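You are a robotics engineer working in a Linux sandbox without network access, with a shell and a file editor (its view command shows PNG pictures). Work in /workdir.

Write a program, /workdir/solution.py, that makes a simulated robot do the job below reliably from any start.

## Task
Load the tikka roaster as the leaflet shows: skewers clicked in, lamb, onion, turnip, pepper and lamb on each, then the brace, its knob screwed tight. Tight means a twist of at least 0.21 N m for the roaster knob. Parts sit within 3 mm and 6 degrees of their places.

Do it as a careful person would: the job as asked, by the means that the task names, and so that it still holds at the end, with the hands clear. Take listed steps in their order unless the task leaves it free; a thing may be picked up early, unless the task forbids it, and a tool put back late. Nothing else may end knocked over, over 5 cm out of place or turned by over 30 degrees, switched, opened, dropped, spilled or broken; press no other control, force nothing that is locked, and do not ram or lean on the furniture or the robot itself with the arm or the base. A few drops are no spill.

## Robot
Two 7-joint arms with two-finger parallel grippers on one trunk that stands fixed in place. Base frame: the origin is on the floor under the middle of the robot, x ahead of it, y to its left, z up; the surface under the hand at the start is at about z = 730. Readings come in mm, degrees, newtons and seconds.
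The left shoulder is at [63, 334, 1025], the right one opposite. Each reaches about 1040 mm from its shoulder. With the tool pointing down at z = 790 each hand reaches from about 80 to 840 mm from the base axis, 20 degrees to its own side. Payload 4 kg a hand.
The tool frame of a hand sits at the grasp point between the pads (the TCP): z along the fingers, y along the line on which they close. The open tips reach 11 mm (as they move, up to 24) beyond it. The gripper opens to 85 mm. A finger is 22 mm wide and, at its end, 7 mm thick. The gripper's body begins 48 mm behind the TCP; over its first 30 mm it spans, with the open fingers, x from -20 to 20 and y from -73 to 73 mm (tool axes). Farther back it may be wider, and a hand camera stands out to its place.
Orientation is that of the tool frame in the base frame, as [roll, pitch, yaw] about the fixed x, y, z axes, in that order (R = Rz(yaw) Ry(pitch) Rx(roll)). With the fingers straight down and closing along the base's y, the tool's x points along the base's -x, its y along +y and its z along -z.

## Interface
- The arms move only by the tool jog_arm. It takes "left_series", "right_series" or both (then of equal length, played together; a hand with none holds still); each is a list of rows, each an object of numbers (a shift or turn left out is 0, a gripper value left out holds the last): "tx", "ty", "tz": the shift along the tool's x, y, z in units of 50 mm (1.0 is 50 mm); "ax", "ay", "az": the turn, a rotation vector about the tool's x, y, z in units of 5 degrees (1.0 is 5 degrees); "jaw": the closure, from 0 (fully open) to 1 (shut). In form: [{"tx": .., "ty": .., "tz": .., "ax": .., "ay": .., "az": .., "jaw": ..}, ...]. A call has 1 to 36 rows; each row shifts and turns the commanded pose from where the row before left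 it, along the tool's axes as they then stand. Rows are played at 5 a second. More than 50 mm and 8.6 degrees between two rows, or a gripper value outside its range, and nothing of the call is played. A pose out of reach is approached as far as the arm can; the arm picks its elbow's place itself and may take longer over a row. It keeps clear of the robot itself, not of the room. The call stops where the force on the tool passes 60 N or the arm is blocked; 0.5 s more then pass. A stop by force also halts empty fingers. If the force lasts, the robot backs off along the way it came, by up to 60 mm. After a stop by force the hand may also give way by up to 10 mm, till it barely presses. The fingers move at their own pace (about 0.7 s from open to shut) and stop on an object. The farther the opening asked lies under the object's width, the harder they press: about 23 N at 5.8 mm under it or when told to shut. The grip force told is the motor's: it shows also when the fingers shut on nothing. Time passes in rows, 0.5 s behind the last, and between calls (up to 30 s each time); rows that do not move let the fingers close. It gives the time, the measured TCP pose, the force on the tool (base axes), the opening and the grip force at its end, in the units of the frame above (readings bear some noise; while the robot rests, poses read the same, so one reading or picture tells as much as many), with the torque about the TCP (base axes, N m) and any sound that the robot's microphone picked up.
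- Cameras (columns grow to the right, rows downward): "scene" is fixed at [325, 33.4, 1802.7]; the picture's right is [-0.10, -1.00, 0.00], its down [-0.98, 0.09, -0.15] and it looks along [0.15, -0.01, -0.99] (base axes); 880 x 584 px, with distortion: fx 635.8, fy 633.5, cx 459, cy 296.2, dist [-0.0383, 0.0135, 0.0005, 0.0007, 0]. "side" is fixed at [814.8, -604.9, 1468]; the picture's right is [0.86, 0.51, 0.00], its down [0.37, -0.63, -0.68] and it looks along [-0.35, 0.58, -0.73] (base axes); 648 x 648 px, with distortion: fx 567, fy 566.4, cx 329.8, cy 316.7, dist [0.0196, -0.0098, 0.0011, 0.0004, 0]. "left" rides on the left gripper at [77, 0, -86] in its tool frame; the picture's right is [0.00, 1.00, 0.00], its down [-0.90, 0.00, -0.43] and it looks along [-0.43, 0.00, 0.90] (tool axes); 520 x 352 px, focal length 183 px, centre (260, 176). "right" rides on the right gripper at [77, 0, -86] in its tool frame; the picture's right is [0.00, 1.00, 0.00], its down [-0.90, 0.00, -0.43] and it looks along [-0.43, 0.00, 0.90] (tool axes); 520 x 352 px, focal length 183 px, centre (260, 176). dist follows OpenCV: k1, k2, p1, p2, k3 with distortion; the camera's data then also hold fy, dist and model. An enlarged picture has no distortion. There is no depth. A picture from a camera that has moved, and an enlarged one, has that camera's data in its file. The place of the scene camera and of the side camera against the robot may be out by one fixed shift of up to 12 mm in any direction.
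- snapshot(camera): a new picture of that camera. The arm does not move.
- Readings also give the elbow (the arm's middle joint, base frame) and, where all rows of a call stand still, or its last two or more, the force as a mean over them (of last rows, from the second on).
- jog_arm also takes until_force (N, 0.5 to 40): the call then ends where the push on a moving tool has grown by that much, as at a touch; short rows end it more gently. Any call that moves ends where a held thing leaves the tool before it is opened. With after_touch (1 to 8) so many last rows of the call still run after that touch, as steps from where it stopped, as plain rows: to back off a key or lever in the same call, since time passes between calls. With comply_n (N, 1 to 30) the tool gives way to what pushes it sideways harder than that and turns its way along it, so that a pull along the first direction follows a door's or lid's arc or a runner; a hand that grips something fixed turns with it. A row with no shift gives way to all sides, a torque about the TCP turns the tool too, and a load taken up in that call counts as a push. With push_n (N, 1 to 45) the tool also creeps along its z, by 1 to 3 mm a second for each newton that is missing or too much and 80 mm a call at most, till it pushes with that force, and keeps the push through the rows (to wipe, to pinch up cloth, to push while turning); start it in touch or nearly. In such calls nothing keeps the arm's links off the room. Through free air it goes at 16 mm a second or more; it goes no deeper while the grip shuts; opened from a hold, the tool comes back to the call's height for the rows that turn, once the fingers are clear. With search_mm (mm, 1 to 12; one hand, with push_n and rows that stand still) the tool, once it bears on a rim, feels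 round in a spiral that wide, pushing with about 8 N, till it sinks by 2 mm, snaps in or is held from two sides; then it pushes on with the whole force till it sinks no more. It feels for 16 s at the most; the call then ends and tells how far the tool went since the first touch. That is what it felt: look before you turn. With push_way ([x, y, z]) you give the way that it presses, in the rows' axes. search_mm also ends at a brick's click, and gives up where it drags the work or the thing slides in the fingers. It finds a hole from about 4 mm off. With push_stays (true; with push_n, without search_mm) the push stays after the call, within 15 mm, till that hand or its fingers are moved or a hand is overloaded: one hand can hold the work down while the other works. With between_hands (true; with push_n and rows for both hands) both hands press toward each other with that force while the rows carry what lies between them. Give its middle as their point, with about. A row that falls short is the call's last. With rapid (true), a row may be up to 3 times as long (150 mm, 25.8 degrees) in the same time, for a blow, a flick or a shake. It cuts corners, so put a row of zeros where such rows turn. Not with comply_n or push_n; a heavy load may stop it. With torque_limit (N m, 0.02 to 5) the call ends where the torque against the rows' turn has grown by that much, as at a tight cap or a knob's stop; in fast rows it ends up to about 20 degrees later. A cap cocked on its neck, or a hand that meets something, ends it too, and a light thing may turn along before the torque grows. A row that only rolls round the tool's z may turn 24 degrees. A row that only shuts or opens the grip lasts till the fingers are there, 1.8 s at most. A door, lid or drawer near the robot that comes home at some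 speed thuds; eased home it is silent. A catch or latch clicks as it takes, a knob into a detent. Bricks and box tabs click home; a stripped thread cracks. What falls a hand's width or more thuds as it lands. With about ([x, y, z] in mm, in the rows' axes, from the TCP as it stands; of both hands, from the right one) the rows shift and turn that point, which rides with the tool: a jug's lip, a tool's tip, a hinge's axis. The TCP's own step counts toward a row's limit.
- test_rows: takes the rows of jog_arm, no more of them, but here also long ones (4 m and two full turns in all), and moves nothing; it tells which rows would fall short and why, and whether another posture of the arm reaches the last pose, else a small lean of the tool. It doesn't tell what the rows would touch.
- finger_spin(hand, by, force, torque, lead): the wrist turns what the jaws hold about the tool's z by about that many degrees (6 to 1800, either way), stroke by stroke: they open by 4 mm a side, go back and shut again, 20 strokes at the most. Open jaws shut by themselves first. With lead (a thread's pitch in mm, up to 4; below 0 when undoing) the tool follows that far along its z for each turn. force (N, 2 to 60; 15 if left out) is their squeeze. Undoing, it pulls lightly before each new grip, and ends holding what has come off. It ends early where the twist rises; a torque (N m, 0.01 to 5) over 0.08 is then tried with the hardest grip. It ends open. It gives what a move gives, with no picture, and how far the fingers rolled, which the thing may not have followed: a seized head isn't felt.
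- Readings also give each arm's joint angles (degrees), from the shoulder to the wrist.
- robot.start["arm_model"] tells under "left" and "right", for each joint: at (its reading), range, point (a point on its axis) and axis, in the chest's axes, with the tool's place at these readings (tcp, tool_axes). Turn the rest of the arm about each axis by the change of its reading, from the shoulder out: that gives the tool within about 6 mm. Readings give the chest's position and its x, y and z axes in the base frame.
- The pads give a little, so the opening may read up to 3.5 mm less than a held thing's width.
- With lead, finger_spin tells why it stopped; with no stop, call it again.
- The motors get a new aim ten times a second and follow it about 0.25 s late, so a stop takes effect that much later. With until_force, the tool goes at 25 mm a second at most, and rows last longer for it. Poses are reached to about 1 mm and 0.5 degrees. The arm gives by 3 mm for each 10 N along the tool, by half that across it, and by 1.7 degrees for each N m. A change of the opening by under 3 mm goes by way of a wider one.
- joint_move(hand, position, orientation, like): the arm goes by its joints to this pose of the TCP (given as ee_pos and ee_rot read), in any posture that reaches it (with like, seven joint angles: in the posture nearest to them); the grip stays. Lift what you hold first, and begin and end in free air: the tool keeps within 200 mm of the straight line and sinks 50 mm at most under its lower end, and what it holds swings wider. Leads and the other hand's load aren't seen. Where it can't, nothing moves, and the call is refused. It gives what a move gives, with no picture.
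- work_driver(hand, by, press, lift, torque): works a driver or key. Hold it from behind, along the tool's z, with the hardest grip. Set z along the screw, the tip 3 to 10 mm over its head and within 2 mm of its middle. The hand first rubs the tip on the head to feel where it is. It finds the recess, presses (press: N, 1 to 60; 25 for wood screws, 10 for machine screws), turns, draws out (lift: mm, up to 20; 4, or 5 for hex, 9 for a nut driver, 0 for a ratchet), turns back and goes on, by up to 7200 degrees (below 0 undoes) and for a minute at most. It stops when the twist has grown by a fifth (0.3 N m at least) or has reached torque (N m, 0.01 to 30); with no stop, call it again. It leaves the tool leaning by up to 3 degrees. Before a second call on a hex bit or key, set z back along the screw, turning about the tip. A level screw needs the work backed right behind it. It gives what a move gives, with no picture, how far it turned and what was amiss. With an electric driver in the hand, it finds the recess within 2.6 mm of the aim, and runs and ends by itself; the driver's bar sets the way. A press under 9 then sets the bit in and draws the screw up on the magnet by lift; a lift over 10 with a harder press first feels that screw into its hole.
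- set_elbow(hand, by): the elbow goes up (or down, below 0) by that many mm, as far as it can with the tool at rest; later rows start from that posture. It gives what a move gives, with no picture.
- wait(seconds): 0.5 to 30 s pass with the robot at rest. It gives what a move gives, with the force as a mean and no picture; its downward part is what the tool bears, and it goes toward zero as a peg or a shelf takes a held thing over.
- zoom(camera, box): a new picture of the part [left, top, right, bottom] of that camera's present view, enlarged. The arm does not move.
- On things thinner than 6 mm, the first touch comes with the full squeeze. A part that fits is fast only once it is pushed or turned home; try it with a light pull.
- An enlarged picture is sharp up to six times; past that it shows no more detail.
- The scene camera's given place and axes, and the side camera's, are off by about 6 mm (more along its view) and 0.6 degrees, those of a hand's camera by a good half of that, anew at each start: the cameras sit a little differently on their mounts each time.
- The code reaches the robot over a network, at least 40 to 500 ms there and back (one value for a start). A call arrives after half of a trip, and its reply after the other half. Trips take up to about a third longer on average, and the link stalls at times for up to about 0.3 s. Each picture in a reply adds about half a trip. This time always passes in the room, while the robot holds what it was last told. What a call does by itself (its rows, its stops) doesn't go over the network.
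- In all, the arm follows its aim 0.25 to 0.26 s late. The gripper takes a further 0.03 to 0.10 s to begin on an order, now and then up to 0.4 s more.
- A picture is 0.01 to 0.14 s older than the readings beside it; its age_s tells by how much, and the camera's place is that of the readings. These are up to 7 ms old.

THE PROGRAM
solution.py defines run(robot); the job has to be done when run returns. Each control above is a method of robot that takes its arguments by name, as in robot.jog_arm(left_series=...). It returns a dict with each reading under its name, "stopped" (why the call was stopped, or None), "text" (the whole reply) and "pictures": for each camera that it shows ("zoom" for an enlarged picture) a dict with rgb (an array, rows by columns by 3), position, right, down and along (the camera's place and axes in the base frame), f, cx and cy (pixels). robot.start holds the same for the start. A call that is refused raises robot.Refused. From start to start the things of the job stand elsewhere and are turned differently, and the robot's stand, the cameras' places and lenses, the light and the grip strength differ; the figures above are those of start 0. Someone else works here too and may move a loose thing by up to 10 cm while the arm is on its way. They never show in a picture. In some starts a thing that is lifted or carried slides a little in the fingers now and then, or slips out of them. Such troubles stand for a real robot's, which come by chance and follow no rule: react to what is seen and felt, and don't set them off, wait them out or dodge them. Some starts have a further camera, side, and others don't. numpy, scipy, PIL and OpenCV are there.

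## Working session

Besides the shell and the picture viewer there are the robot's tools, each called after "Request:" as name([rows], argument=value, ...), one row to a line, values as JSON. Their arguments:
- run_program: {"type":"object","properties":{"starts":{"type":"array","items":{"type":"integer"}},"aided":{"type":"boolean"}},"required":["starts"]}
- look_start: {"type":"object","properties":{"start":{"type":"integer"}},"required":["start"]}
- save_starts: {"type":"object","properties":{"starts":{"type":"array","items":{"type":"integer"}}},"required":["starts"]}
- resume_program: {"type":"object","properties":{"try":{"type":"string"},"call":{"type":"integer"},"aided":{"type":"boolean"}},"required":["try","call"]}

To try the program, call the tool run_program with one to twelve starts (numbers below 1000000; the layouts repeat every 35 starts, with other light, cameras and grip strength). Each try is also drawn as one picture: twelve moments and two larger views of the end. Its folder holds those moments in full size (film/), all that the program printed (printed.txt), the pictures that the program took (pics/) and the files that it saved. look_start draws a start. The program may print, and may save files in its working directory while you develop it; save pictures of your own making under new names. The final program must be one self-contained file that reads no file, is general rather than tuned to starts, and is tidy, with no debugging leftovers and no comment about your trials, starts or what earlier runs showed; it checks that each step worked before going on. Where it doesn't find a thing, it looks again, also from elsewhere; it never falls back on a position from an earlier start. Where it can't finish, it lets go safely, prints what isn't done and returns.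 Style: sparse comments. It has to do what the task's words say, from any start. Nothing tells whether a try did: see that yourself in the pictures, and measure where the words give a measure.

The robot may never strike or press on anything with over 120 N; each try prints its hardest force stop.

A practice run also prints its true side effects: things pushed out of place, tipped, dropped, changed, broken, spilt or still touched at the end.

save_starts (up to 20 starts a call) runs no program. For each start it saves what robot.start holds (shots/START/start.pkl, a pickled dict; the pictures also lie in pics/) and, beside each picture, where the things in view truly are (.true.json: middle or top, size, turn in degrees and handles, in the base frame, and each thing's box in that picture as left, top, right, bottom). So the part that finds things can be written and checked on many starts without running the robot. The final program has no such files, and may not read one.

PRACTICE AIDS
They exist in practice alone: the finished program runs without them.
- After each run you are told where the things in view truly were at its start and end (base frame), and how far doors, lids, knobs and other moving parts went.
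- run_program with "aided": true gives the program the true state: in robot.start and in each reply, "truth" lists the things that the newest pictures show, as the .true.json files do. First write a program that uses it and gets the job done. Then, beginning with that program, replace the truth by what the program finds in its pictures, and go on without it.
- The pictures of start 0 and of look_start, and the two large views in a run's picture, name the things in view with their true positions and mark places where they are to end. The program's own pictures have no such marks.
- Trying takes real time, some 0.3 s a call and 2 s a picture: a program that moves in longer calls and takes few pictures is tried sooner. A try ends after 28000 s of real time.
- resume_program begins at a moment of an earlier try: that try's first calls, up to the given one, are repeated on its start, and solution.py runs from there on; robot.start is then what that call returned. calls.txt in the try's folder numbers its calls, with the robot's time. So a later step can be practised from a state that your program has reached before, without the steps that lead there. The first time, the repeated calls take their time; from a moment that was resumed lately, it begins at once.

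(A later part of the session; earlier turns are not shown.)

Request:
run_program(starts=[0,3,4,7,8,10,13,17,18,22,24,25], aided=true)

```text
start 0: the program ran to its end; ended at 620 s after 380 calls; force stops 0; side effects: none; picture: runs/022_start0/film.png
truly, at the start (base frame, mm): roaster base middle [570.0, 80.0, 815.0], turned -90.0 degrees; pierced lamb piece middle [551.0, 186.0, 746.0], turned -168.0 degrees; pierced lamb piece middle [481.0, 407.0, 752.0], turned -137.0 degrees; pierced lamb piece middle [555.0, 320.0, 752.0], turned -94.0 degrees; pierced onion piece middle [425.0, -210.0, 738.0], turned -45.0 degrees; pierced onion piece middle [311.0, -163.0, 738.0], turned -173.0 degrees; pierced onion piece middle [387.0, 199.0, 738.0], turned 138.0 degrees; pierced turnip piece middle [637.0, -295.0, 740.0], turned 175.0 degrees; pierced turnip piece middle [370.0, -48.0, 740.0], turned -120.0 degrees; pierced turnip piece middle [595.0, -52.0, 749.0], turned 170.0 degrees; pierced pepper piece middle [375.0, 70.0, 737.0], turned -163.0 degrees; pierced pepper piece middle [762.0, -281.0, 737.0], turned -62.0 degrees; pierced pepper piece middle [394.0, -135.0, 737.0], turned -63.0 degrees; pierced lamb piece middle [425.0, 317.0, 743.0], turned 166.0 degrees; pierced lamb piece middle [715.0, 120.0, 743.0], turned 99.0 degrees; pierced lamb piece middle [898.0, 296.0, 743.0], turned -24.0 degrees
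truly, at the end (base frame, mm): roaster base middle [570.0, 80.0, 815.0], turned -90.0 degrees; pierced lamb piece middle [551.0, 186.0, 746.0], turned -169.0 degrees; pierced lamb piece middle [481.0, 407.0, 752.0], turned -137.0 degrees; pierced lamb piece middle [555.0, 320.0, 752.0], turned -94.0 degrees; pierced onion piece middle [425.0, -210.0, 738.0], turned -45.0 degrees; pierced onion piece middle [311.0, -163.0, 738.0], turned -173.0 degrees; pierced onion piece middle [387.0, 199.0, 738.0], turned 138.0 degrees; pierced turnip piece middle [637.0, -295.0, 740.0], turned 175.0 degrees; pierced turnip piece middle [370.0, -48.0, 740.0], turned -120.0 degrees; pierced turnip piece middle [595.0, -52.0, 749.0], turned 170.0 degrees; pierced pepper piece middle [375.0, 70.0, 737.0], turned -163.0 degrees; pierced pepper piece middle [762.0, -281.0, 737.0], turned -62.0 degrees; pierced pepper piece middle [394.0, -135.0, 737.0], turned -63.0 degrees; pierced lamb piece middle [425.0, 317.0, 743.0], turned 166.0 degrees; pierced lamb piece middle [715.0, 120.0, 743.0], turned 99.0 degrees; pierced lamb piece middle [898.0, 296.0, 743.0], turned -24.0 degrees

start 3: the program ran to its end; ended at 866 s after 417 calls; force stops 0; side effects: none; picture: runs/022_start3/film.png
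truly, at the start (base frame, mm): roaster base middle [557.0, 74.0, 815.0], turned -93.0 degrees; pierced lamb piece middle [580.0, 357.0, 752.0], turned -140.0 degrees; pierced lamb piece middle [675.0, 434.0, 743.0], turned 80.0 degrees; pierced lamb piece middle [340.0, 348.0, 743.0], turned 127.0 degrees; pierced onion piece middle [654.0, -103.0, 747.0], turned -26.0 degrees; pierced onion piece middle [643.0, -172.0, 747.0], turned 153.0 degrees; pierced onion piece middle [536.0, -267.0, 744.0], turned 177.0 degrees; pierced turnip piece middle [364.0, -202.0, 740.0], turned -57.0 degrees; pierced turnip piece middle [343.0, -87.0, 740.0], turned 81.0 degrees; pierced turnip piece middle [700.0, 129.0, 740.0], turned -78.0 degrees; pierced pepper piece middle [349.0, 80.0, 737.0], turned 176.0 degrees; pierced pepper piece middle [505.0, -154.0, 746.0], turned -88.0 degrees; pierced pepper piece middle [413.0, -14.0, 737.0], turned -10.0 degrees; pierced lamb piece middle [407.0, 243.0, 743.0], turned 64.0 degrees; pierced lamb piece middle [646.0, 310.0, 743.0], turned -169.0 degrees; pierced lamb piece middle [402.0, 182.0, 743.0], turned 170.0 degrees
truly, at the end (base frame, mm): roaster base middle [557.0, 74.0, 815.0], turned -93.0 degrees; pierced lamb piece middle [580.0, 357.0, 752.0], turned -140.0 degrees; pierced lamb piece middle [675.0, 434.0, 743.0], turned 80.0 degrees; pierced lamb piece middle [340.0, 348.0, 743.0], turned 127.0 degrees; pierced onion piece middle [654.0, -103.0, 747.0], turned -26.0 degrees; pierced onion piece middle [643.0, -172.0, 747.0], turned 153.0 degrees; pierced onion piece middle [536.0, -267.0, 744.0], turned 177.0 degrees; pierced turnip piece middle [364.0, -202.0, 740.0], turned -57.0 degrees; pierced turnip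 piece middle [343.0, -87.0, 740.0], turned 81.0 degrees; pierced turnip piece middle [700.0, 129.0, 740.0], turned -78.0 degrees; pierced pepper piece middle [349.0, 80.0, 737.0], turned 176.0 degrees; pierced pepper piece middle [505.0, -154.0, 746.0], turned -88.0 degrees; pierced pepper piece middle [415.0, -17.0, 737.0], turned -10.0 degrees; pierced lamb piece middle [407.0, 243.0, 743.0], turned 64.0 degrees; pierced lamb piece middle [643.0, 310.0, 743.0], turned -169.0 degrees; pierced lamb piece middle [402.0, 182.0, 743.0], turned 170.0 degrees

start 4: the program ran to its end; ended at 634 s after 400 calls; force stops 0; side effects: none; picture: runs/022_start4/film.png
truly, at the start (base frame, mm): roaster base middle [566.0, 84.0, 815.0], turned -86.0 degrees; pierced lamb piece middle [354.0, 295.0, 743.0], turned -149.0 degrees; pierced lamb piece middle [725.0, 176.0, 743.0], turned 109.0 degrees; pierced lamb piece middle [851.0, 302.0, 743.0], turned -11.0 degrees; pierced onion piece middle [815.0, -291.0, 738.0], turned -68.0 degrees; pierced onion piece middle [710.0, -41.0, 738.0], turned -116.0 degrees; pierced onion piece middle [402.0, -164.0, 738.0], turned -142.0 degrees; pierced turnip piece middle [486.0, -307.0, 745.0], turned 158.0 degrees; pierced turnip piece middle [706.0, 49.0, 740.0], turned 31.0 degrees; pierced turnip piece middle [395.0, 80.0, 740.0], turned 136.0 degrees; pierced pepper piece middle [369.0, -234.0, 737.0], turned 121.0 degrees; pierced pepper piece middle [504.0, -187.0, 746.0], turned -89.0 degrees; pierced pepper piece middle [505.0, -119.0, 746.0], turned -12.0 degrees; pierced lamb piece middle [327.0, 212.0, 743.0], turned 109.0 degrees; pierced lamb piece middle [487.0, 432.0, 743.0], turned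 173.0 degrees; pierced lamb piece middle [728.0, 399.0, 743.0], turned 6.0 degrees
truly, at the end (base frame, mm): roaster base middle [566.0, 84.0, 815.0], turned -86.0 degrees; pierced lamb piece middle [354.0, 295.0, 743.0], turned -149.0 degrees; pierced lamb piece middle [725.0, 176.0, 743.0], turned 109.0 degrees; pierced lamb piece middle [851.0, 302.0, 743.0], turned -11.0 degrees; pierced onion piece middle [815.0, -291.0, 738.0], turned -68.0 degrees; pierced onion piece middle [710.0, -41.0, 738.0], turned -116.0 degrees; pierced onion piece middle [402.0, -164.0, 738.0], turned -142.0 degrees; pierced turnip piece middle [486.0, -307.0, 745.0], turned 158.0 degrees; pierced turnip piece middle [706.0, 49.0, 740.0], turned 31.0 degrees; pierced turnip piece middle [395.0, 80.0, 740.0], turned 136.0 degrees; pierced pepper piece middle [369.0, -234.0, 737.0], turned 121.0 degrees; pierced pepper piece middle [504.0, -187.0, 746.0], turned -89.0 degrees; pierced pepper piece middle [505.0, -119.0, 746.0], turned -12.0 degrees; pierced lamb piece middle [327.0, 212.0, 743.0], turned 109.0 degrees; pierced lamb piece middle [487.0, 432.0, 743.0], turned 173.0 degrees; pierced lamb piece middle [731.0, 402.0, 743.0], turned 4.0 degrees

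start 7: the program ran to its end; ended at 894 s after 435 calls; force stops 0; side effects: none; picture: runs/022_start7/film.png
truly, at the start (base frame, mm): roaster base middle [570.0, 80.0, 815.0], turned -90.0 degrees; pierced lamb piece middle [737.0, 125.0, 743.0], turned -163.0 degrees; pierced lamb piece middle [572.0, 218.0, 752.0], turned -1.0 degrees; pierced lamb piece middle [654.0, 439.0, 743.0], turned -156.0 degrees; pierced onion piece middle [428.0, -246.0, 738.0], turned -84.0 degrees; pierced onion piece middle [537.0, -295.0, 738.0], turned 12.0 degrees; pierced onion piece middle [573.0, -213.0, 747.0], turned -28.0 degrees; pierced turnip piece middle [341.0, 72.0, 740.0], turned 7.0 degrees; pierced turnip piece middle [683.0, -293.0, 740.0], turned -85.0 degrees; pierced turnip piece middle [557.0, -91.0, 749.0], turned 166.0 degrees; pierced pepper piece middle [431.0, -56.0, 737.0], turned 111.0 degrees; pierced pepper piece middle [769.0, -285.0, 737.0], turned 15.0 degrees; pierced pepper piece middle [708.0, 64.0, 737.0], turned 13.0 degrees; pierced lamb piece middle [385.0, 259.0, 743.0], turned -53.0 degrees; pierced lamb piece middle [595.0, 281.0, 752.0], turned 77.0 degrees; pierced lamb piece middle [309.0, 272.0, 743.0], turned -164.0 degrees
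truly, at the end (base frame, mm): roaster base middle [570.0, 80.0, 815.0], turned -90.0 degrees; pierced lamb piece middle [737.0, 125.0, 743.0], turned -163.0 degrees; pierced lamb piece middle [572.0, 218.0, 752.0], turned -1.0 degrees; pierced lamb piece middle [654.0, 439.0, 743.0], turned -156.0 degrees; pierced onion piece middle [428.0, -246.0, 738.0], turned -84.0 degrees; pierced onion piece middle [537.0, -295.0, 738.0], turned 12.0 degrees; pierced onion piece middle [573.0, -213.0, 747.0], turned -28.0 degrees; pierced turnip piece middle [341.0, 72.0, 740.0], turned 7.0 degrees; pierced turnip piece middle [683.0, -293.0, 740.0], turned -85.0 degrees; pierced turnip piece middle [557.0, -91.0, 749.0], turned 166.0 degrees; pierced pepper piece middle [431.0, -56.0, 737.0], turned 111.0 degrees; pierced pepper piece middle [769.0, -285.0, 737.0], turned 15.0 degrees; pierced pepper piece middle [708.0, 64.0, 737.0], turned 13.0 degrees; pierced lamb piece middle [385.0, 259.0, 743.0], turned -53.0 degrees; pierced lamb piece middle [591.0, 268.0, 752.0], turned 71.0 degrees; pierced lamb piece middle [309.0, 272.0, 743.0], turned -164.0 degrees

start 8: the program ran to its end; ended at 620 s after 376 calls; force stops 0; side effects: tikka knob is still touched; picture: runs/022_start8/film.png
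truly, at the start (base frame, mm): roaster base middle [570.0, 88.0, 815.0], turned -89.0 degrees; pierced lamb piece middle [653.0, 244.0, 743.0], turned 61.0 degrees; pierced lamb piece middle [494.0, 430.0, 752.0], turned -58.0 degrees; pierced lamb piece middle [496.0, 307.0, 752.0], turned 154.0 degrees; pierced onion piece middle [845.0, -267.0, 738.0], turned -19.0 degrees; pierced onion piece middle [626.0, -222.0, 747.0], turned -106.0 degrees; pierced onion piece middle [508.0, -106.0, 747.0], turned 174.0 degrees; pierced turnip piece middle [748.0, -273.0, 740.0], turned 85.0 degrees; pierced turnip piece middle [707.0, 44.0, 740.0], turned 20.0 degrees; pierced turnip piece middle [528.0, -263.0, 749.0], turned -86.0 degrees; pierced pepper piece middle [410.0, -67.0, 737.0], turned 99.0 degrees; pierced pepper piece middle [429.0, 9.0, 737.0], turned -50.0 degrees; pierced pepper piece middle [416.0, -145.0, 737.0], turned 170.0 degrees; pierced lamb piece middle [409.0, 175.0, 743.0], turned -117.0 degrees; pierced lamb piece middle [707.0, 433.0, 743.0], turned 165.0 degrees; pierced lamb piece middle [333.0, 185.0, 743.0], turned 160.0 degrees
truly, at the end (base frame, mm): roaster base middle [570.0, 88.0, 815.0], turned -89.0 degrees; pierced lamb piece middle [653.0, 244.0, 743.0], turned 61.0 degrees; pierced lamb piece middle [494.0, 430.0, 752.0], turned -58.0 degrees; pierced lamb piece middle [496.0, 307.0, 752.0], turned 154.0 degrees; pierced onion piece middle [845.0, -267.0, 738.0], turned -19.0 degrees; pierced onion piece middle [626.0, -222.0, 747.0], turned -106.0 degrees; pierced onion piece middle [508.0, -106.0, 747.0], turned 174.0 degrees; pierced turnip piece middle [748.0, -273.0, 740.0], turned 85.0 degrees; pierced turnip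 piece middle [707.0, 44.0, 740.0], turned 20.0 degrees; pierced turnip piece middle [528.0, -263.0, 749.0], turned -86.0 degrees; pierced pepper piece middle [410.0, -67.0, 737.0], turned 99.0 degrees; pierced pepper piece middle [429.0, 9.0, 737.0], turned -50.0 degrees; pierced pepper piece middle [416.0, -145.0, 737.0], turned 170.0 degrees; pierced lamb piece middle [409.0, 175.0, 743.0], turned -117.0 degrees; pierced lamb piece middle [707.0, 433.0, 743.0], turned 165.0 degrees; pierced lamb piece middle [333.0, 185.0, 743.0], turned 160.0 degrees

start 10: the program ran to its end; ended at 901 s after 458 calls; force stops 0; side effects: tikka skewer2 is still touched; picture: runs/022_start10/film.png
truly, at the start (base frame, mm): roaster base middle [579.0, 131.0, 815.0], turned -89.0 degrees; pierced lamb piece middle [895.0, 315.0, 743.0], turned 138.0 degrees; pierced lamb piece middle [397.0, 318.0, 743.0], turned 87.0 degrees; pierced lamb piece middle [487.0, 325.0, 752.0], turned 163.0 degrees; pierced onion piece middle [367.0, -39.0, 738.0], turned -38.0 degrees; pierced onion piece middle [859.0, -217.0, 738.0], turned -121.0 degrees; pierced onion piece middle [492.0, -69.0, 747.0], turned -144.0 degrees; pierced turnip piece middle [632.0, -154.0, 749.0], turned -141.0 degrees; pierced turnip piece middle [740.0, -219.0, 740.0], turned 115.0 degrees; pierced turnip piece middle [713.0, 129.0, 740.0], turned -75.0 degrees; pierced pepper piece middle [302.0, -69.0, 737.0], turned -176.0 degrees; pierced pepper piece middle [387.0, 115.0, 737.0], turned -44.0 degrees; pierced pepper piece middle [731.0, 67.0, 737.0], turned 10.0 degrees; pierced lamb piece middle [644.0, 316.0, 743.0], turned 142.0 degrees; pierced lamb piece middle [677.0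, 485.0, 743.0], turned -78.0 degrees; pierced lamb piece middle [636.0, 416.0, 743.0], turned -42.0 degrees
truly, at the end (base frame, mm): roaster base middle [579.0, 131.0, 815.0], turned -89.0 degrees; pierced lamb piece middle [895.0, 315.0, 743.0], turned 138.0 degrees; pierced lamb piece middle [397.0, 318.0, 743.0], turned 87.0 degrees; pierced lamb piece middle [487.0, 325.0, 752.0], turned 163.0 degrees; pierced onion piece middle [367.0, -39.0, 738.0], turned -38.0 degrees; pierced onion piece middle [859.0, -217.0, 738.0], turned -121.0 degrees; pierced onion piece middle [492.0, -69.0, 747.0], turned -144.0 degrees; pierced turnip piece middle [630.0, -154.0, 749.0], turned -143.0 degrees; pierced turnip piece middle [740.0, -219.0, 740.0], turned 115.0 degrees; pierced turnip piece middle [713.0, 129.0, 740.0], turned -75.0 degrees; pierced pepper piece middle [302.0, -69.0, 737.0], turned -176.0 degrees; pierced pepper piece middle [387.0, 115.0, 737.0], turned -44.0 degrees; pierced pepper piece middle [731.0, 67.0, 737.0], turned 10.0 degrees; pierced lamb piece middle [644.0, 316.0, 743.0], turned 142.0 degrees; pierced lamb piece middle [677.0, 485.0, 743.0], turned -78.0 degrees; pierced lamb piece middle [636.0, 416.0, 743.0], turned -42.0 degrees

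start 13: the program ran to its end; ended at 779 s after 494 calls; force stops 0; side effects: none; picture: runs/022_start13/film.png
truly, at the start (base frame, mm): roaster base middle [570.0, 80.0, 815.0], turned -90.0 degrees; pierced lamb piece middle [817.0, 340.0, 743.0], turned -140.0 degrees; pierced lamb piece middle [705.0, 425.0, 743.0], turned 14.0 degrees; pierced lamb piece middle [530.0, 272.0, 752.0], turned -85.0 degrees; pierced onion piece middle [335.0, 5.0, 738.0], turned -132.0 degrees; pierced onion piece middle [514.0, -152.0, 747.0], turned 95.0 degrees; pierced onion piece middle [561.0, -301.0, 738.0], turned 117.0 degrees; pierced turnip piece middle [708.0, 77.0, 740.0], turned 127.0 degrees; pierced turnip piece middle [536.0, -54.0, 749.0], turned -147.0 degrees; pierced turnip piece middle [727.0, 141.0, 740.0], turned 0.0 degrees; pierced pepper piece middle [374.0, -134.0, 737.0], turned -129.0 degrees; pierced pepper piece middle [718.0, 15.0, 737.0], turned -25.0 degrees; pierced pepper piece middle [401.0, 177.0, 737.0], turned -13.0 degrees; pierced lamb piece middle [377.0, 423.0, 743.0], turned 109.0 degrees; pierced lamb piece middle [519.0, 330.0, 752.0], turned -26.0 degrees; pierced lamb piece middle [442.0, 438.0, 743.0], turned -104.0 degrees
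truly, at the end (base frame, mm): roaster base middle [514.0, 87.0, 815.0], turned -90.0 degrees; pierced lamb piece middle [817.0, 340.0, 743.0], turned -140.0 degrees; pierced lamb piece middle [705.0, 425.0, 743.0], turned 14.0 degrees; pierced lamb piece middle [530.0, 273.0, 752.0], turned -85.0 degrees; pierced onion piece middle [335.0, 5.0, 738.0], turned -132.0 degrees; pierced onion piece middle [514.0, -152.0, 747.0], turned 95.0 degrees; pierced onion piece middle [561.0, -301.0, 738.0], turned 117.0 degrees; pierced turnip piece middle [708.0, 77.0, 740.0], turned 127.0 degrees; pierced turnip piece middle [536.0, -54.0, 749.0], turned -147.0 degrees; pierced turnip piece middle [727.0, 141.0, 740.0], turned 0.0 degrees; pierced pepper piece middle [374.0, -134.0, 737.0], turned -129.0 degrees; pierced pepper piece middle [718.0, 15.0, 737.0], turned -25.0 degrees; pierced pepper piece middle [401.0, 177.0, 737.0], turned -13.0 degrees; pierced lamb piece middle [377.0, 423.0, 743.0], turned 109.0 degrees; pierced lamb piece middle [509.0, 332.0, 752.0], turned -32.0 degrees; pierced lamb piece middle [442.0, 438.0, 743.0], turned -104.0 degrees

start 17: the program ran to its end; ended at 777 s after 337 calls; force stops 0; side effects: none; picture: runs/022_start17/film.png
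truly, at the start (base frame, mm): roaster base middle [573.0, 73.0, 815.0], turned -90.0 degrees; pierced lamb piece middle [368.0, 395.0, 743.0], turned -51.0 degrees; pierced lamb piece middle [323.0, 191.0, 743.0], turned -159.0 degrees; pierced lamb piece middle [512.0, 460.0, 743.0], turned -149.0 degrees; pierced onion piece middle [725.0, 4.0, 738.0], turned -170.0 degrees; pierced onion piece middle [486.0, -179.0, 747.0], turned -62.0 degrees; pierced onion piece middle [399.0, -28.0, 738.0], turned 137.0 degrees; pierced turnip piece middle [660.0, -157.0, 749.0], turned 47.0 degrees; pierced turnip piece middle [826.0, -294.0, 740.0], turned -34.0 degrees; pierced turnip piece middle [573.0, -289.0, 740.0], turned 71.0 degrees; pierced pepper piece middle [479.0, -301.0, 737.0], turned -123.0 degrees; pierced pepper piece middle [315.0, -140.0, 737.0], turned 21.0 degrees; pierced pepper piece middle [373.0, 57.0, 737.0], turned 109.0 degrees; pierced lamb piece middle [629.0, 435.0, 743.0], turned 155.0 degrees; pierced lamb piece middle [415.0, 141.0, 743.0], turned 102.0 degrees; pierced lamb piece middle [562.0, 259.0, 752.0], turned -93.0 degrees
truly, at the end (base frame, mm): roaster base middle [573.0, 73.0, 815.0], turned -90.0 degrees; pierced lamb piece middle [368.0, 395.0, 743.0], turned -51.0 degrees; pierced lamb piece middle [323.0, 191.0, 743.0], turned -159.0 degrees; pierced lamb piece middle [512.0, 460.0, 743.0], turned -149.0 degrees; pierced onion piece middle [725.0, 4.0, 738.0], turned -170.0 degrees; pierced onion piece middle [486.0, -179.0, 747.0], turned -62.0 degrees; pierced onion piece middle [399.0, -28.0, 738.0], turned 137.0 degrees; pierced turnip piece middle [660.0, -157.0, 749.0], turned 47.0 degrees; pierced turnip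 piece middle [826.0, -294.0, 740.0], turned -34.0 degrees; pierced turnip piece middle [573.0, -289.0, 740.0], turned 71.0 degrees; pierced pepper piece middle [479.0, -301.0, 737.0], turned -123.0 degrees; pierced pepper piece middle [315.0, -140.0, 737.0], turned 21.0 degrees; pierced pepper piece middle [373.0, 57.0, 737.0], turned 109.0 degrees; pierced lamb piece middle [629.0, 435.0, 743.0], turned 155.0 degrees; pierced lamb piece middle [415.0, 141.0, 743.0], turned 102.0 degrees; pierced lamb piece middle [562.0, 259.0, 752.0], turned -93.0 degrees

start 18: the program ran to its end; ended at 731 s after 326 calls; force stops 0; side effects: none; picture: runs/022_start18/film.png
truly, at the start (base frame, mm): roaster base middle [584.0, 81.0, 815.0], turned 90.0 degrees; pierced lamb piece middle [735.0, 188.0, 743.0], turned -139.0 degrees; pierced lamb piece middle [382.0, 341.0, 743.0], turned 133.0 degrees; pierced lamb piece middle [707.0, 403.0, 743.0], turned 66.0 degrees; pierced onion piece middle [513.0, -244.0, 747.0], turned -145.0 degrees; pierced onion piece middle [338.0, 13.0, 738.0], turned 127.0 degrees; pierced onion piece middle [737.0, -49.0, 738.0], turned 164.0 degrees; pierced turnip piece middle [639.0, -128.0, 749.0], turned -144.0 degrees; pierced turnip piece middle [584.0, -247.0, 749.0], turned -104.0 degrees; pierced turnip piece middle [371.0, 79.0, 740.0], turned 149.0 degrees; pierced pepper piece middle [421.0, -10.0, 737.0], turned 24.0 degrees; pierced pepper piece middle [368.0, -145.0, 737.0], turned -92.0 degrees; pierced pepper piece middle [741.0, 85.0, 737.0], turned -118.0 degrees; pierced lamb piece middle [550.0, 363.0, 752.0], turned -9.0 degrees; pierced lamb piece middle [395.0, 196.0, 743.0], turned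 -164.0 degrees; pierced lamb piece middle [636.0, 325.0, 752.0], turned -68.0 degrees
truly, at the end (base frame, mm): roaster base middle [528.0, 88.0, 815.0], turned 90.0 degrees; pierced lamb piece middle [735.0, 188.0, 743.0], turned -139.0 degrees; pierced lamb piece middle [382.0, 341.0, 743.0], turned 133.0 degrees; pierced lamb piece middle [707.0, 403.0, 743.0], turned 66.0 degrees; pierced onion piece middle [513.0, -244.0, 747.0], turned -145.0 degrees; pierced onion piece middle [338.0, 13.0, 738.0], turned 127.0 degrees; pierced onion piece middle [737.0, -49.0, 738.0], turned 164.0 degrees; pierced turnip piece middle [639.0, -128.0, 749.0], turned -144.0 degrees; pierced turnip piece middle [584.0, -247.0, 749.0], turned -104.0 degrees; pierced turnip piece middle [371.0, 79.0, 740.0], turned 149.0 degrees; pierced pepper piece middle [421.0, -10.0, 737.0], turned 24.0 degrees; pierced pepper piece middle [368.0, -145.0, 737.0], turned -92.0 degrees; pierced pepper piece middle [741.0, 85.0, 737.0], turned -118.0 degrees; pierced lamb piece middle [550.0, 363.0, 752.0], turned -9.0 degrees; pierced lamb piece middle [395.0, 196.0, 743.0], turned -164.0 degrees; pierced lamb piece middle [636.0, 325.0, 752.0], turned -68.0 degrees

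start 22: the program ran to its end; ended at 903 s after 438 calls; force stops 1, the hardest at 65 N; side effects: none; picture: runs/022_start22/film.png
truly, at the start (base frame, mm): roaster base middle [570.0, 80.0, 815.0], turned -90.0 degrees; pierced lamb piece middle [401.0, 285.0, 743.0], turned -111.0 degrees; pierced lamb piece middle [371.0, 78.0, 743.0], turned -46.0 degrees; pierced lamb piece middle [812.0, 249.0, 743.0], turned -89.0 degrees; pierced onion piece middle [686.0, -281.0, 738.0], turned 134.0 degrees; pierced onion piece middle [535.0, -237.0, 747.0], turned -93.0 degrees; pierced onion piece middle [463.0, -46.0, 745.0], turned 165.0 degrees; pierced turnip piece middle [559.0, -296.0, 740.0], turned -77.0 degrees; pierced turnip piece middle [461.0, -302.0, 740.0], turned 2.0 degrees; pierced turnip piece middle [276.0, -200.0, 740.0], turned -131.0 degrees; pierced pepper piece middle [738.0, 47.0, 737.0], turned 24.0 degrees; pierced pepper piece middle [382.0, -123.0, 737.0], turned -36.0 degrees; pierced pepper piece middle [356.0, 13.0, 737.0], turned -20.0 degrees; pierced lamb piece middle [621.0, 196.0, 748.0], turned -45.0 degrees; pierced lamb piece middle [441.0, 429.0, 743.0], turned -94.0 degrees; pierced lamb piece middle [645.0, 325.0, 747.0], turned 63.0 degrees
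truly, at the end (base frame, mm): roaster base middle [570.0, 80.0, 815.0], turned -90.0 degrees; pierced lamb piece middle [401.0, 285.0, 743.0], turned -111.0 degrees; pierced lamb piece middle [371.0, 78.0, 743.0], turned -46.0 degrees; pierced lamb piece middle [812.0, 249.0, 743.0], turned -89.0 degrees; pierced onion piece middle [686.0, -281.0, 738.0], turned 134.0 degrees; pierced onion piece middle [535.0, -237.0, 747.0], turned -93.0 degrees; pierced onion piece middle [463.0, -46.0, 745.0], turned 165.0 degrees; pierced turnip piece middle [559.0, -296.0, 740.0], turned -77.0 degrees; pierced turnip piece middle [461.0, -302.0, 740.0], turned 2.0 degrees; pierced turnip piece middle [276.0, -200.0, 740.0], turned -131.0 degrees; pierced pepper piece middle [738.0, 47.0, 737.0], turned 24.0 degrees; pierced pepper piece middle [382.0, -123.0, 737.0], turned -36.0 degrees; pierced pepper piece middle [356.0, 13.0, 737.0], turned -20.0 degrees; pierced lamb piece middle [621.0, 196.0, 748.0], turned -45.0 degrees; pierced lamb piece middle [441.0, 429.0, 743.0], turned -94.0 degrees; pierced lamb piece middle [645.0, 325.0, 747.0], turned 63.0 degrees

start 24: the program ran to its end; ended at 728 s after 303 calls; force stops 0; side effects: none; picture: runs/022_start24/film.png
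truly, at the start (base frame, mm): roaster base middle [571.0, 72.0, 815.0], turned -85.0 degrees; pierced lamb piece middle [502.0, 236.0, 752.0], turned -24.0 degrees; pierced lamb piece middle [611.0, 355.0, 752.0], turned 36.0 degrees; pierced lamb piece middle [371.0, 124.0, 743.0], turned 57.0 degrees; pierced onion piece middle [535.0, -235.0, 747.0], turned 98.0 degrees; pierced onion piece middle [594.0, -162.0, 747.0], turned -178.0 degrees; pierced onion piece middle [627.0, -72.0, 747.0], turned 180.0 degrees; pierced turnip piece middle [654.0, -276.0, 740.0], turned -89.0 degrees; pierced turnip piece middle [386.0, -69.0, 740.0], turned 103.0 degrees; pierced turnip piece middle [740.0, 85.0, 740.0], turned -10.0 degrees; pierced pepper piece middle [561.0, -298.0, 737.0], turned -56.0 degrees; pierced pepper piece middle [399.0, -250.0, 737.0], turned 148.0 degrees; pierced pepper piece middle [375.0, 29.0, 737.0], turned -39.0 degrees; pierced lamb piece middle [598.0, 442.0, 743.0], turned 105.0 degrees; pierced lamb piece middle [301.0, 324.0, 743.0], turned -55.0 degrees; pierced lamb piece middle [383.0, 314.0, 743.0], turned 86.0 degrees
truly, at the end (base frame, mm): roaster base middle [572.0, 72.0, 815.0], turned -85.0 degrees; pierced lamb piece middle [502.0, 236.0, 752.0], turned -24.0 degrees; pierced lamb piece middle [605.0, 359.0, 752.0], turned 38.0 degrees; pierced lamb piece middle [371.0, 124.0, 743.0], turned 57.0 degrees; pierced onion piece middle [535.0, -235.0, 747.0], turned 98.0 degrees; pierced onion piece middle [594.0, -162.0, 747.0], turned -178.0 degrees; pierced onion piece middle [627.0, -72.0, 747.0], turned 180.0 degrees; pierced turnip piece middle [654.0, -276.0, 740.0], turned -89.0 degrees; pierced turnip piece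 middle [386.0, -69.0, 740.0], turned 103.0 degrees; pierced turnip piece middle [740.0, 85.0, 740.0], turned -10.0 degrees; pierced pepper piece middle [561.0, -298.0, 737.0], turned -56.0 degrees; pierced pepper piece middle [399.0, -250.0, 737.0], turned 148.0 degrees; pierced pepper piece middle [375.0, 29.0, 737.0], turned -39.0 degrees; pierced lamb piece middle [598.0, 442.0, 743.0], turned 105.0 degrees; pierced lamb piece middle [301.0, 324.0, 743.0], turned -55.0 degrees; pierced lamb piece middle [383.0, 314.0, 743.0], turned 86.0 degrees

start 25: the program ran to its end; ended at 903 s after 443 calls; force stops 0; side effects: none; picture: runs/022_start25/film.png
truly, at the start (base frame, mm): roaster base middle [569.0, 79.0, 815.0], turned -87.0 degrees; pierced lamb piece middle [537.0, 392.0, 752.0], turned -26.0 degrees; pierced lamb piece middle [431.0, 287.0, 752.0], turned -31.0 degrees; pierced lamb piece middle [368.0, 27.0, 743.0], turned 30.0 degrees; pierced onion piece middle [776.0, -271.0, 738.0], turned 66.0 degrees; pierced onion piece middle [497.0, -166.0, 747.0], turned -170.0 degrees; pierced onion piece middle [317.0, -168.0, 738.0], turned -114.0 degrees; pierced turnip piece middle [494.0, -308.0, 740.0], turned -9.0 degrees; pierced turnip piece middle [734.0, 20.0, 740.0], turned -9.0 degrees; pierced turnip piece middle [545.0, -112.0, 749.0], turned -54.0 degrees; pierced pepper piece middle [415.0, 100.0, 737.0], turned -166.0 degrees; pierced pepper piece middle [410.0, -40.0, 737.0], turned 108.0 degrees; pierced pepper piece middle [297.0, -88.0, 737.0], turned -120.0 degrees; pierced lamb piece middle [626.0, 235.0, 743.0], turned -77.0 degrees; pierced lamb piece middle [700.0, 421.0, 743.0], turned -101.0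 degrees; pierced lamb piece middle [881.0, 290.0, 743.0], turned -92.0 degrees
truly, at the end (base frame, mm): roaster base middle [569.0, 79.0, 815.0], turned -87.0 degrees; pierced lamb piece middle [537.0, 392.0, 752.0], turned -26.0 degrees; pierced lamb piece middle [431.0, 287.0, 752.0], turned -31.0 degrees; pierced lamb piece middle [368.0, 27.0, 743.0], turned 30.0 degrees; pierced onion piece middle [776.0, -271.0, 738.0], turned 66.0 degrees; pierced onion piece middle [497.0, -166.0, 747.0], turned -170.0 degrees; pierced onion piece middle [317.0, -168.0, 738.0], turned -114.0 degrees; pierced turnip piece middle [494.0, -308.0, 740.0], turned -9.0 degrees; pierced turnip piece middle [734.0, 20.0, 740.0], turned -9.0 degrees; pierced turnip piece middle [545.0, -112.0, 749.0], turned -54.0 degrees; pierced pepper piece middle [415.0, 100.0, 737.0], turned -166.0 degrees; pierced pepper piece middle [410.0, -40.0, 737.0], turned 108.0 degrees; pierced pepper piece middle [297.0, -88.0, 737.0], turned -120.0 degrees; pierced lamb piece middle [626.0, 235.0, 743.0], turned -77.0 degrees; pierced lamb piece middle [700.0, 421.0, 743.0], turned -101.0 degrees; pierced lamb piece middle [881.0, 290.0, 743.0], turned -92.0 degrees
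```

```bash
cd /workdir; for s in 0 3 4 7 8 10; do echo "== $s"; awk '/CHOOSE Brace/{f=1} f' runs/022_start$s/log.txt | grep -E ">>>|CHOOSE|FORCED|found|tighten|CRASH|END|PUTDOWN|LETGO|REFUSED|SURVEY|enter|confirm" | cut -c1-130; done
```

```text
== 0
 229.5  135 CHOOSE Brace [746.  294.  752.4] doubt 0.00 lean 0 left 2
 273.5  160 FORCED DROP brace [571.8  81.4 926.6]
 274.7  161 >>> Trying again: the brace left the fingers.
 298.7  177   found FallenBrace[570  80 886]0.4 pic 51 49s
 298.7  177 CHOOSE FallenBrace [570.2  80.2 886.2] doubt 0.35 lean 0 left 2
 341.0  199   enter brace True l [537.8  80.4 893. ] h-0 t12 want 0 got 0.7 side [ 0.3 -0. ] [-0.5 -0.4] F [-0.2 -0.2 -0.3] sq 23
 346.8  204   confirm brace True [0.41, 0.93] pic 63
 346.8  204 CHOOSE Knob [755. 415. 740.] doubt 0.13 lean 0 left 1
 379.6  221 FORCED DROP knob [570.2  79.  927.2]
 380.8  222 >>> Trying again: the knob left the fingers.
 410.4  239   found pic 68 47s
 410.4  239 SURVEY
 475.4  275   found pic 84 32s
 475.4  275 SURVEY
 501.1  296 SURVEY
 554.3  333   found pic 112 32s
 554.3  333 SURVEY
 579.7  354 SURVEY
 605.7  378 >>> Stopped: no knob was found.
 620.0  380 >>> Not done: knob
 620.0  380 END real 665
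== 3
 227.0  135 CHOOSE Brace [754.  312.  752.4] doubt 0.00 lean 0 left 2
 265.0  158 >>> Trying again: the brace left the fingers.
 286.8  173   found FallenBrace[701 316 746]0.4 pic 51 31s
 286.8  173 CHOOSE FallenBrace [700.9 315.9 745.8] doubt 0.37 lean 18 left 2
 311.8  185 >>> Trying again: a finger met something beside the brace.
 314.2  186 CHOOSE FallenBrace [700.  315.7 743.5] doubt 0.62 lean 11 left 2
 328.7  198 >>> Trying again: a finger met something beside the brace.
 331.3  199 SURVEY
 359.6  225 SURVEY
 383.2  248 SURVEY
 424.4  271 CHOOSE FallenBrace [703.  316.3 746.6] doubt 1.05 lean 18 left 2
 474.8  289 FORCED DROP brace [557.7  74.8 925.6]
 476.0  290 >>> Trying again: the brace left the fingers.
 499.6  306   found FallenBrace[557  73 886]0.4 pic 103 31s
 499.6  306 CHOOSE FallenBrace [556.8  73.1 885.6] doubt 0.35 lean 0 left 2
 538.4  328   enter brace True l [524.8  75.  892.1] h-3 t12 want 0 got 0.0 side [-0.3  0.3] [0.8 0. ] F [-2.3  0.8  0.9] sq 45
 543.8  333   confirm brace True [0.42, 0.91] pic 115
 543.8  333 CHOOSE Knob [695.5  42.2 739.1] doubt 0.25 lean 0 left 1
 575.0  350 FORCED DROP knob [402.3 108.5 960.6]
 576.2  351 >>> Trying again: the knob left the fingers.
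 598.7  365   found Knob[382 -10 746]0.5 pic 120 19s
 598.7  365 CHOOSE Knob [381.9  -9.8 746. ] doubt 0.46 lean 90 left 1
 655.5  394   enter knob True r [561.7  64.  908.5] h117 t52 want 0 got 0.2 side [-0.3 -0.4] [ 1.  -0.8] F [ 0.1 -0.9  0.2] sq 45
 661.2  399   confirm knob True [0.75] pic 132
 859.5  415   confirm knob True [0.68] pic 134
 859.5  415   tighten True 6.6
 866.2  417 >>> The roaster is loaded and its knob is tight.
 866.2  417 END real 871
== 4
 222.8  132 CHOOSE Brace [708.  290.  752.4] doubt 0.00 lean 0 left 2
 259.9  154 FORCED DROP brace [688.1 294.2 966.3]
 261.1  155 >>> Trying again: the brace left the fingers.
 280.8  169   found FallenBrace[695 343 751]0.2 pic 51 46s
 280.8  169 CHOOSE FallenBrace [695.4 342.8 751.4] doubt 0.22 lean 15 left 2
 326.6  194   enter brace False l [535.1  81.2 897.3] h4 t0 want 0 got 17.3 side [0.4 0.7] [-0.  -0.7] F [ 0.2  0.8 -0.4] sq 24
 326.6  194 >>> The brace didn't go in; looking again.
 338.7  204   enter brace False l [534.9  80.9 896.9] h4 t-0 want 0 got 12.1 side [0.4 0.6] [-0.  -0.3] F [ 0.4  1.  -0.8] sq 23
 338.7  204 >>> The brace didn't go in; looking again.
 354.4  217   enter brace True l [535.   81.3 897.4] h4 t0 want 0 got 1.3 side [-0.1  0.5] [-0.6  0.5] F [-0.6 -0.1  0.5] sq 24
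 360.0  222   confirm brace True [0.53, 0.81] pic 69
 360.0  222 CHOOSE Knob [363.5 147.  739.6] doubt 0.16 lean 0 left 1
 394.9  240 FORCED DROP knob [566.5  84.8 929.2]
 396.1  241 >>> Trying again: the knob left the fingers.
 422.7  256   found pic 74 28s
 422.7  256 SURVEY
 487.0  295   found pic 90 34s
 487.0  295 SURVEY
 513.3  316 SURVEY
 566.7  353   found pic 118 37s
 566.7  353 SURVEY
 594.2  374 SURVEY
 621.6  398 >>> Stopped: no knob was found.
 634.0  400 >>> Not done: knob
 634.0  400 END real 688
== 7
 241.8  138 CHOOSE Brace [778.  314.  752.4] doubt 0.00 lean 0 left 2
 279.4  159 FORCED DROP brace [730.8 310.7 971.2]
 280.7  160 >>> Trying again: the brace left the fingers.
 302.1  174   found FallenBrace[600 309 743]0.1 pic 51 31s
 302.1  174 CHOOSE FallenBrace [600.3 308.7 743.5] doubt 0.14 lean 0 left 2
 346.2  198   enter brace False l [539.6  79.9 906.9] h-0 t-0 want 0 got 17.8 side [-0.3 -0.4] [-0.1 -3. ] F [-0.6  0.1  1.4] sq 2
 346.2  198 >>> The brace didn't go in; looking again.
 361.6  208   enter brace True l [539.6  80.4 906.9] h0 t-0 want 0 got -0.1 side [0.2 0.4] [-0.9 -0.3] F [0.7 0.5 0.9] sq 28
 367.2  213   confirm brace True [0.55, 0.87] pic 65
 367.2  213 CHOOSE Knob [726.  208.8 738.9] doubt 0.21 lean 0 left 1
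 394.1  227 FORCED DROP knob [689.5 207.5 959.2]
 395.7  228 >>> Trying again: the knob left the fingers.
 417.7  242   found Knob[734 294 741]0.5 pic 70 22s
 417.7  242 CHOOSE Knob [734.  294.5 740.6] doubt 0.45 lean 0 left 1
 457.0  265   enter knob False l [570.6  80.4 919.6] h1 t12 want 0 got 5.7 side [-0.  -0.4] [ 2.  -0.7] F [0.2 1.7 0.8] sq 27
 457.0  265 >>> The knob didn't go in; looking again.
 472.2  276   enter knob False l [570.7  80.3 919.6] h1 t12 want 0 got 5.3 side [0.5 0.2] [0.8 0.9] F [ 0.2 -0.2  0. ] sq 28
 472.2  276 >>> The knob didn't go in; looking again.
 488.9  289   enter knob False l [570.6  80.5 919.6] h1 t12 want 0 got 5.2 side [-0.3  0.3] [1.4 0.1] F [0.6 0.4 0.2] sq 28
 488.9  289 >>> The knob didn't go in; looking again.
 505.6  302   enter knob False l [572.3  80.3 919.6] h1 t12 want 0 got 3.8 side [-0.4  0.4] [2.8 1.2] F [ 2.5 -0.5  1.9] sq 28
 505.6  302 >>> The knob didn't go in; looking again.
 521.5  315   enter knob False l [569.2  80.5 919.6] h1 t12 want 0 got 7.3 side [ 0.  -0.8] [1.1 0.1] F [0.2 0.7 1.6] sq 28
 521.5  315 >>> The knob didn't go in; looking again.
 524.2  317 >>> Trying again: the knob couldn't be fitted from this grip.
 524.2  317 PUTDOWN knob
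 548.9  330 CHOOSE Knob [379.6   8.9 741.2] doubt 0.40 lean 0 left 1
 612.5  364   enter knob False r [570.   78.9 921.8] h91 t12 want 0 got 3.5 side [-0.5 -0.6] [-0.1  1.8] F [0.8 0.5 0. ] sq 28
 612.5  364 >>> The knob didn't go in; looking again.
 628.4  375   enter knob False r [570.5  79.  921.8] h91 t12 want 0 got 3.5 side [-0.8  0.3] [0.  1.4] F [ 0.5 -0.1  0.8] sq 28
 628.4  375 >>> The knob didn't go in; looking again.
 645.8  388   enter knob True r [570.4  78.7 921.8] h91 t12 want 0 got -2.8 side [ 0.3 -0.7] [-0.2  0.1] F [-2.4 -2.  10.7] sq 28
 652.9  394   confirm knob True [0.56] pic 112
 652.9  394 SURVEY
 886.7  433   confirm knob True [0.53] pic 126
 886.7  433   tighten True 8.2
 894.0  435 >>> The roaster is loaded and its knob is tight.
 894.0  435 END real 805
== 8
 223.7  133 CHOOSE Brace [776.  308.  752.4] doubt 0.00 lean 0 left 2
 267.3  157 FORCED DROP brace [570.8  90.3 943.3]
 268.5  158 >>> Trying again: the brace left the fingers.
 290.4  173   found FallenBrace[569  88 886]0.4 pic 51 50s
 290.4  173 CHOOSE FallenBrace [569.2  88.1 886. ] doubt 0.43 lean 0 left 2
 333.7  195   enter brace True l [536.4  87.3 891.9] h1 t12 want 0 got 0.2 side [0.1 0.1] [-0.8  0. ] F [0.3 0.1 0.8] sq 23
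 338.7  200   confirm brace True [0.42, 0.91] pic 63
 338.7  200 CHOOSE Knob [397.3  86.4 739.9] doubt 0.14 lean 0 left 1
 369.9  217 FORCED DROP knob [406.4   9.5 958.7]
 371.1  218 >>> Trying again: the knob left the fingers.
 406.1  236   found pic 68 70s
 406.1  236 SURVEY
 468.6  272   found pic 84 37s
 468.6  272 SURVEY
 495.8  293 SURVEY
 550.7  329   found pic 112 36s
 550.7  329 SURVEY
 578.9  350 SURVEY
 608.2  374 >>> Stopped: no knob was found.
 619.7  376 >>> Not done: knob
 619.7  376 END real 714
== 10
```

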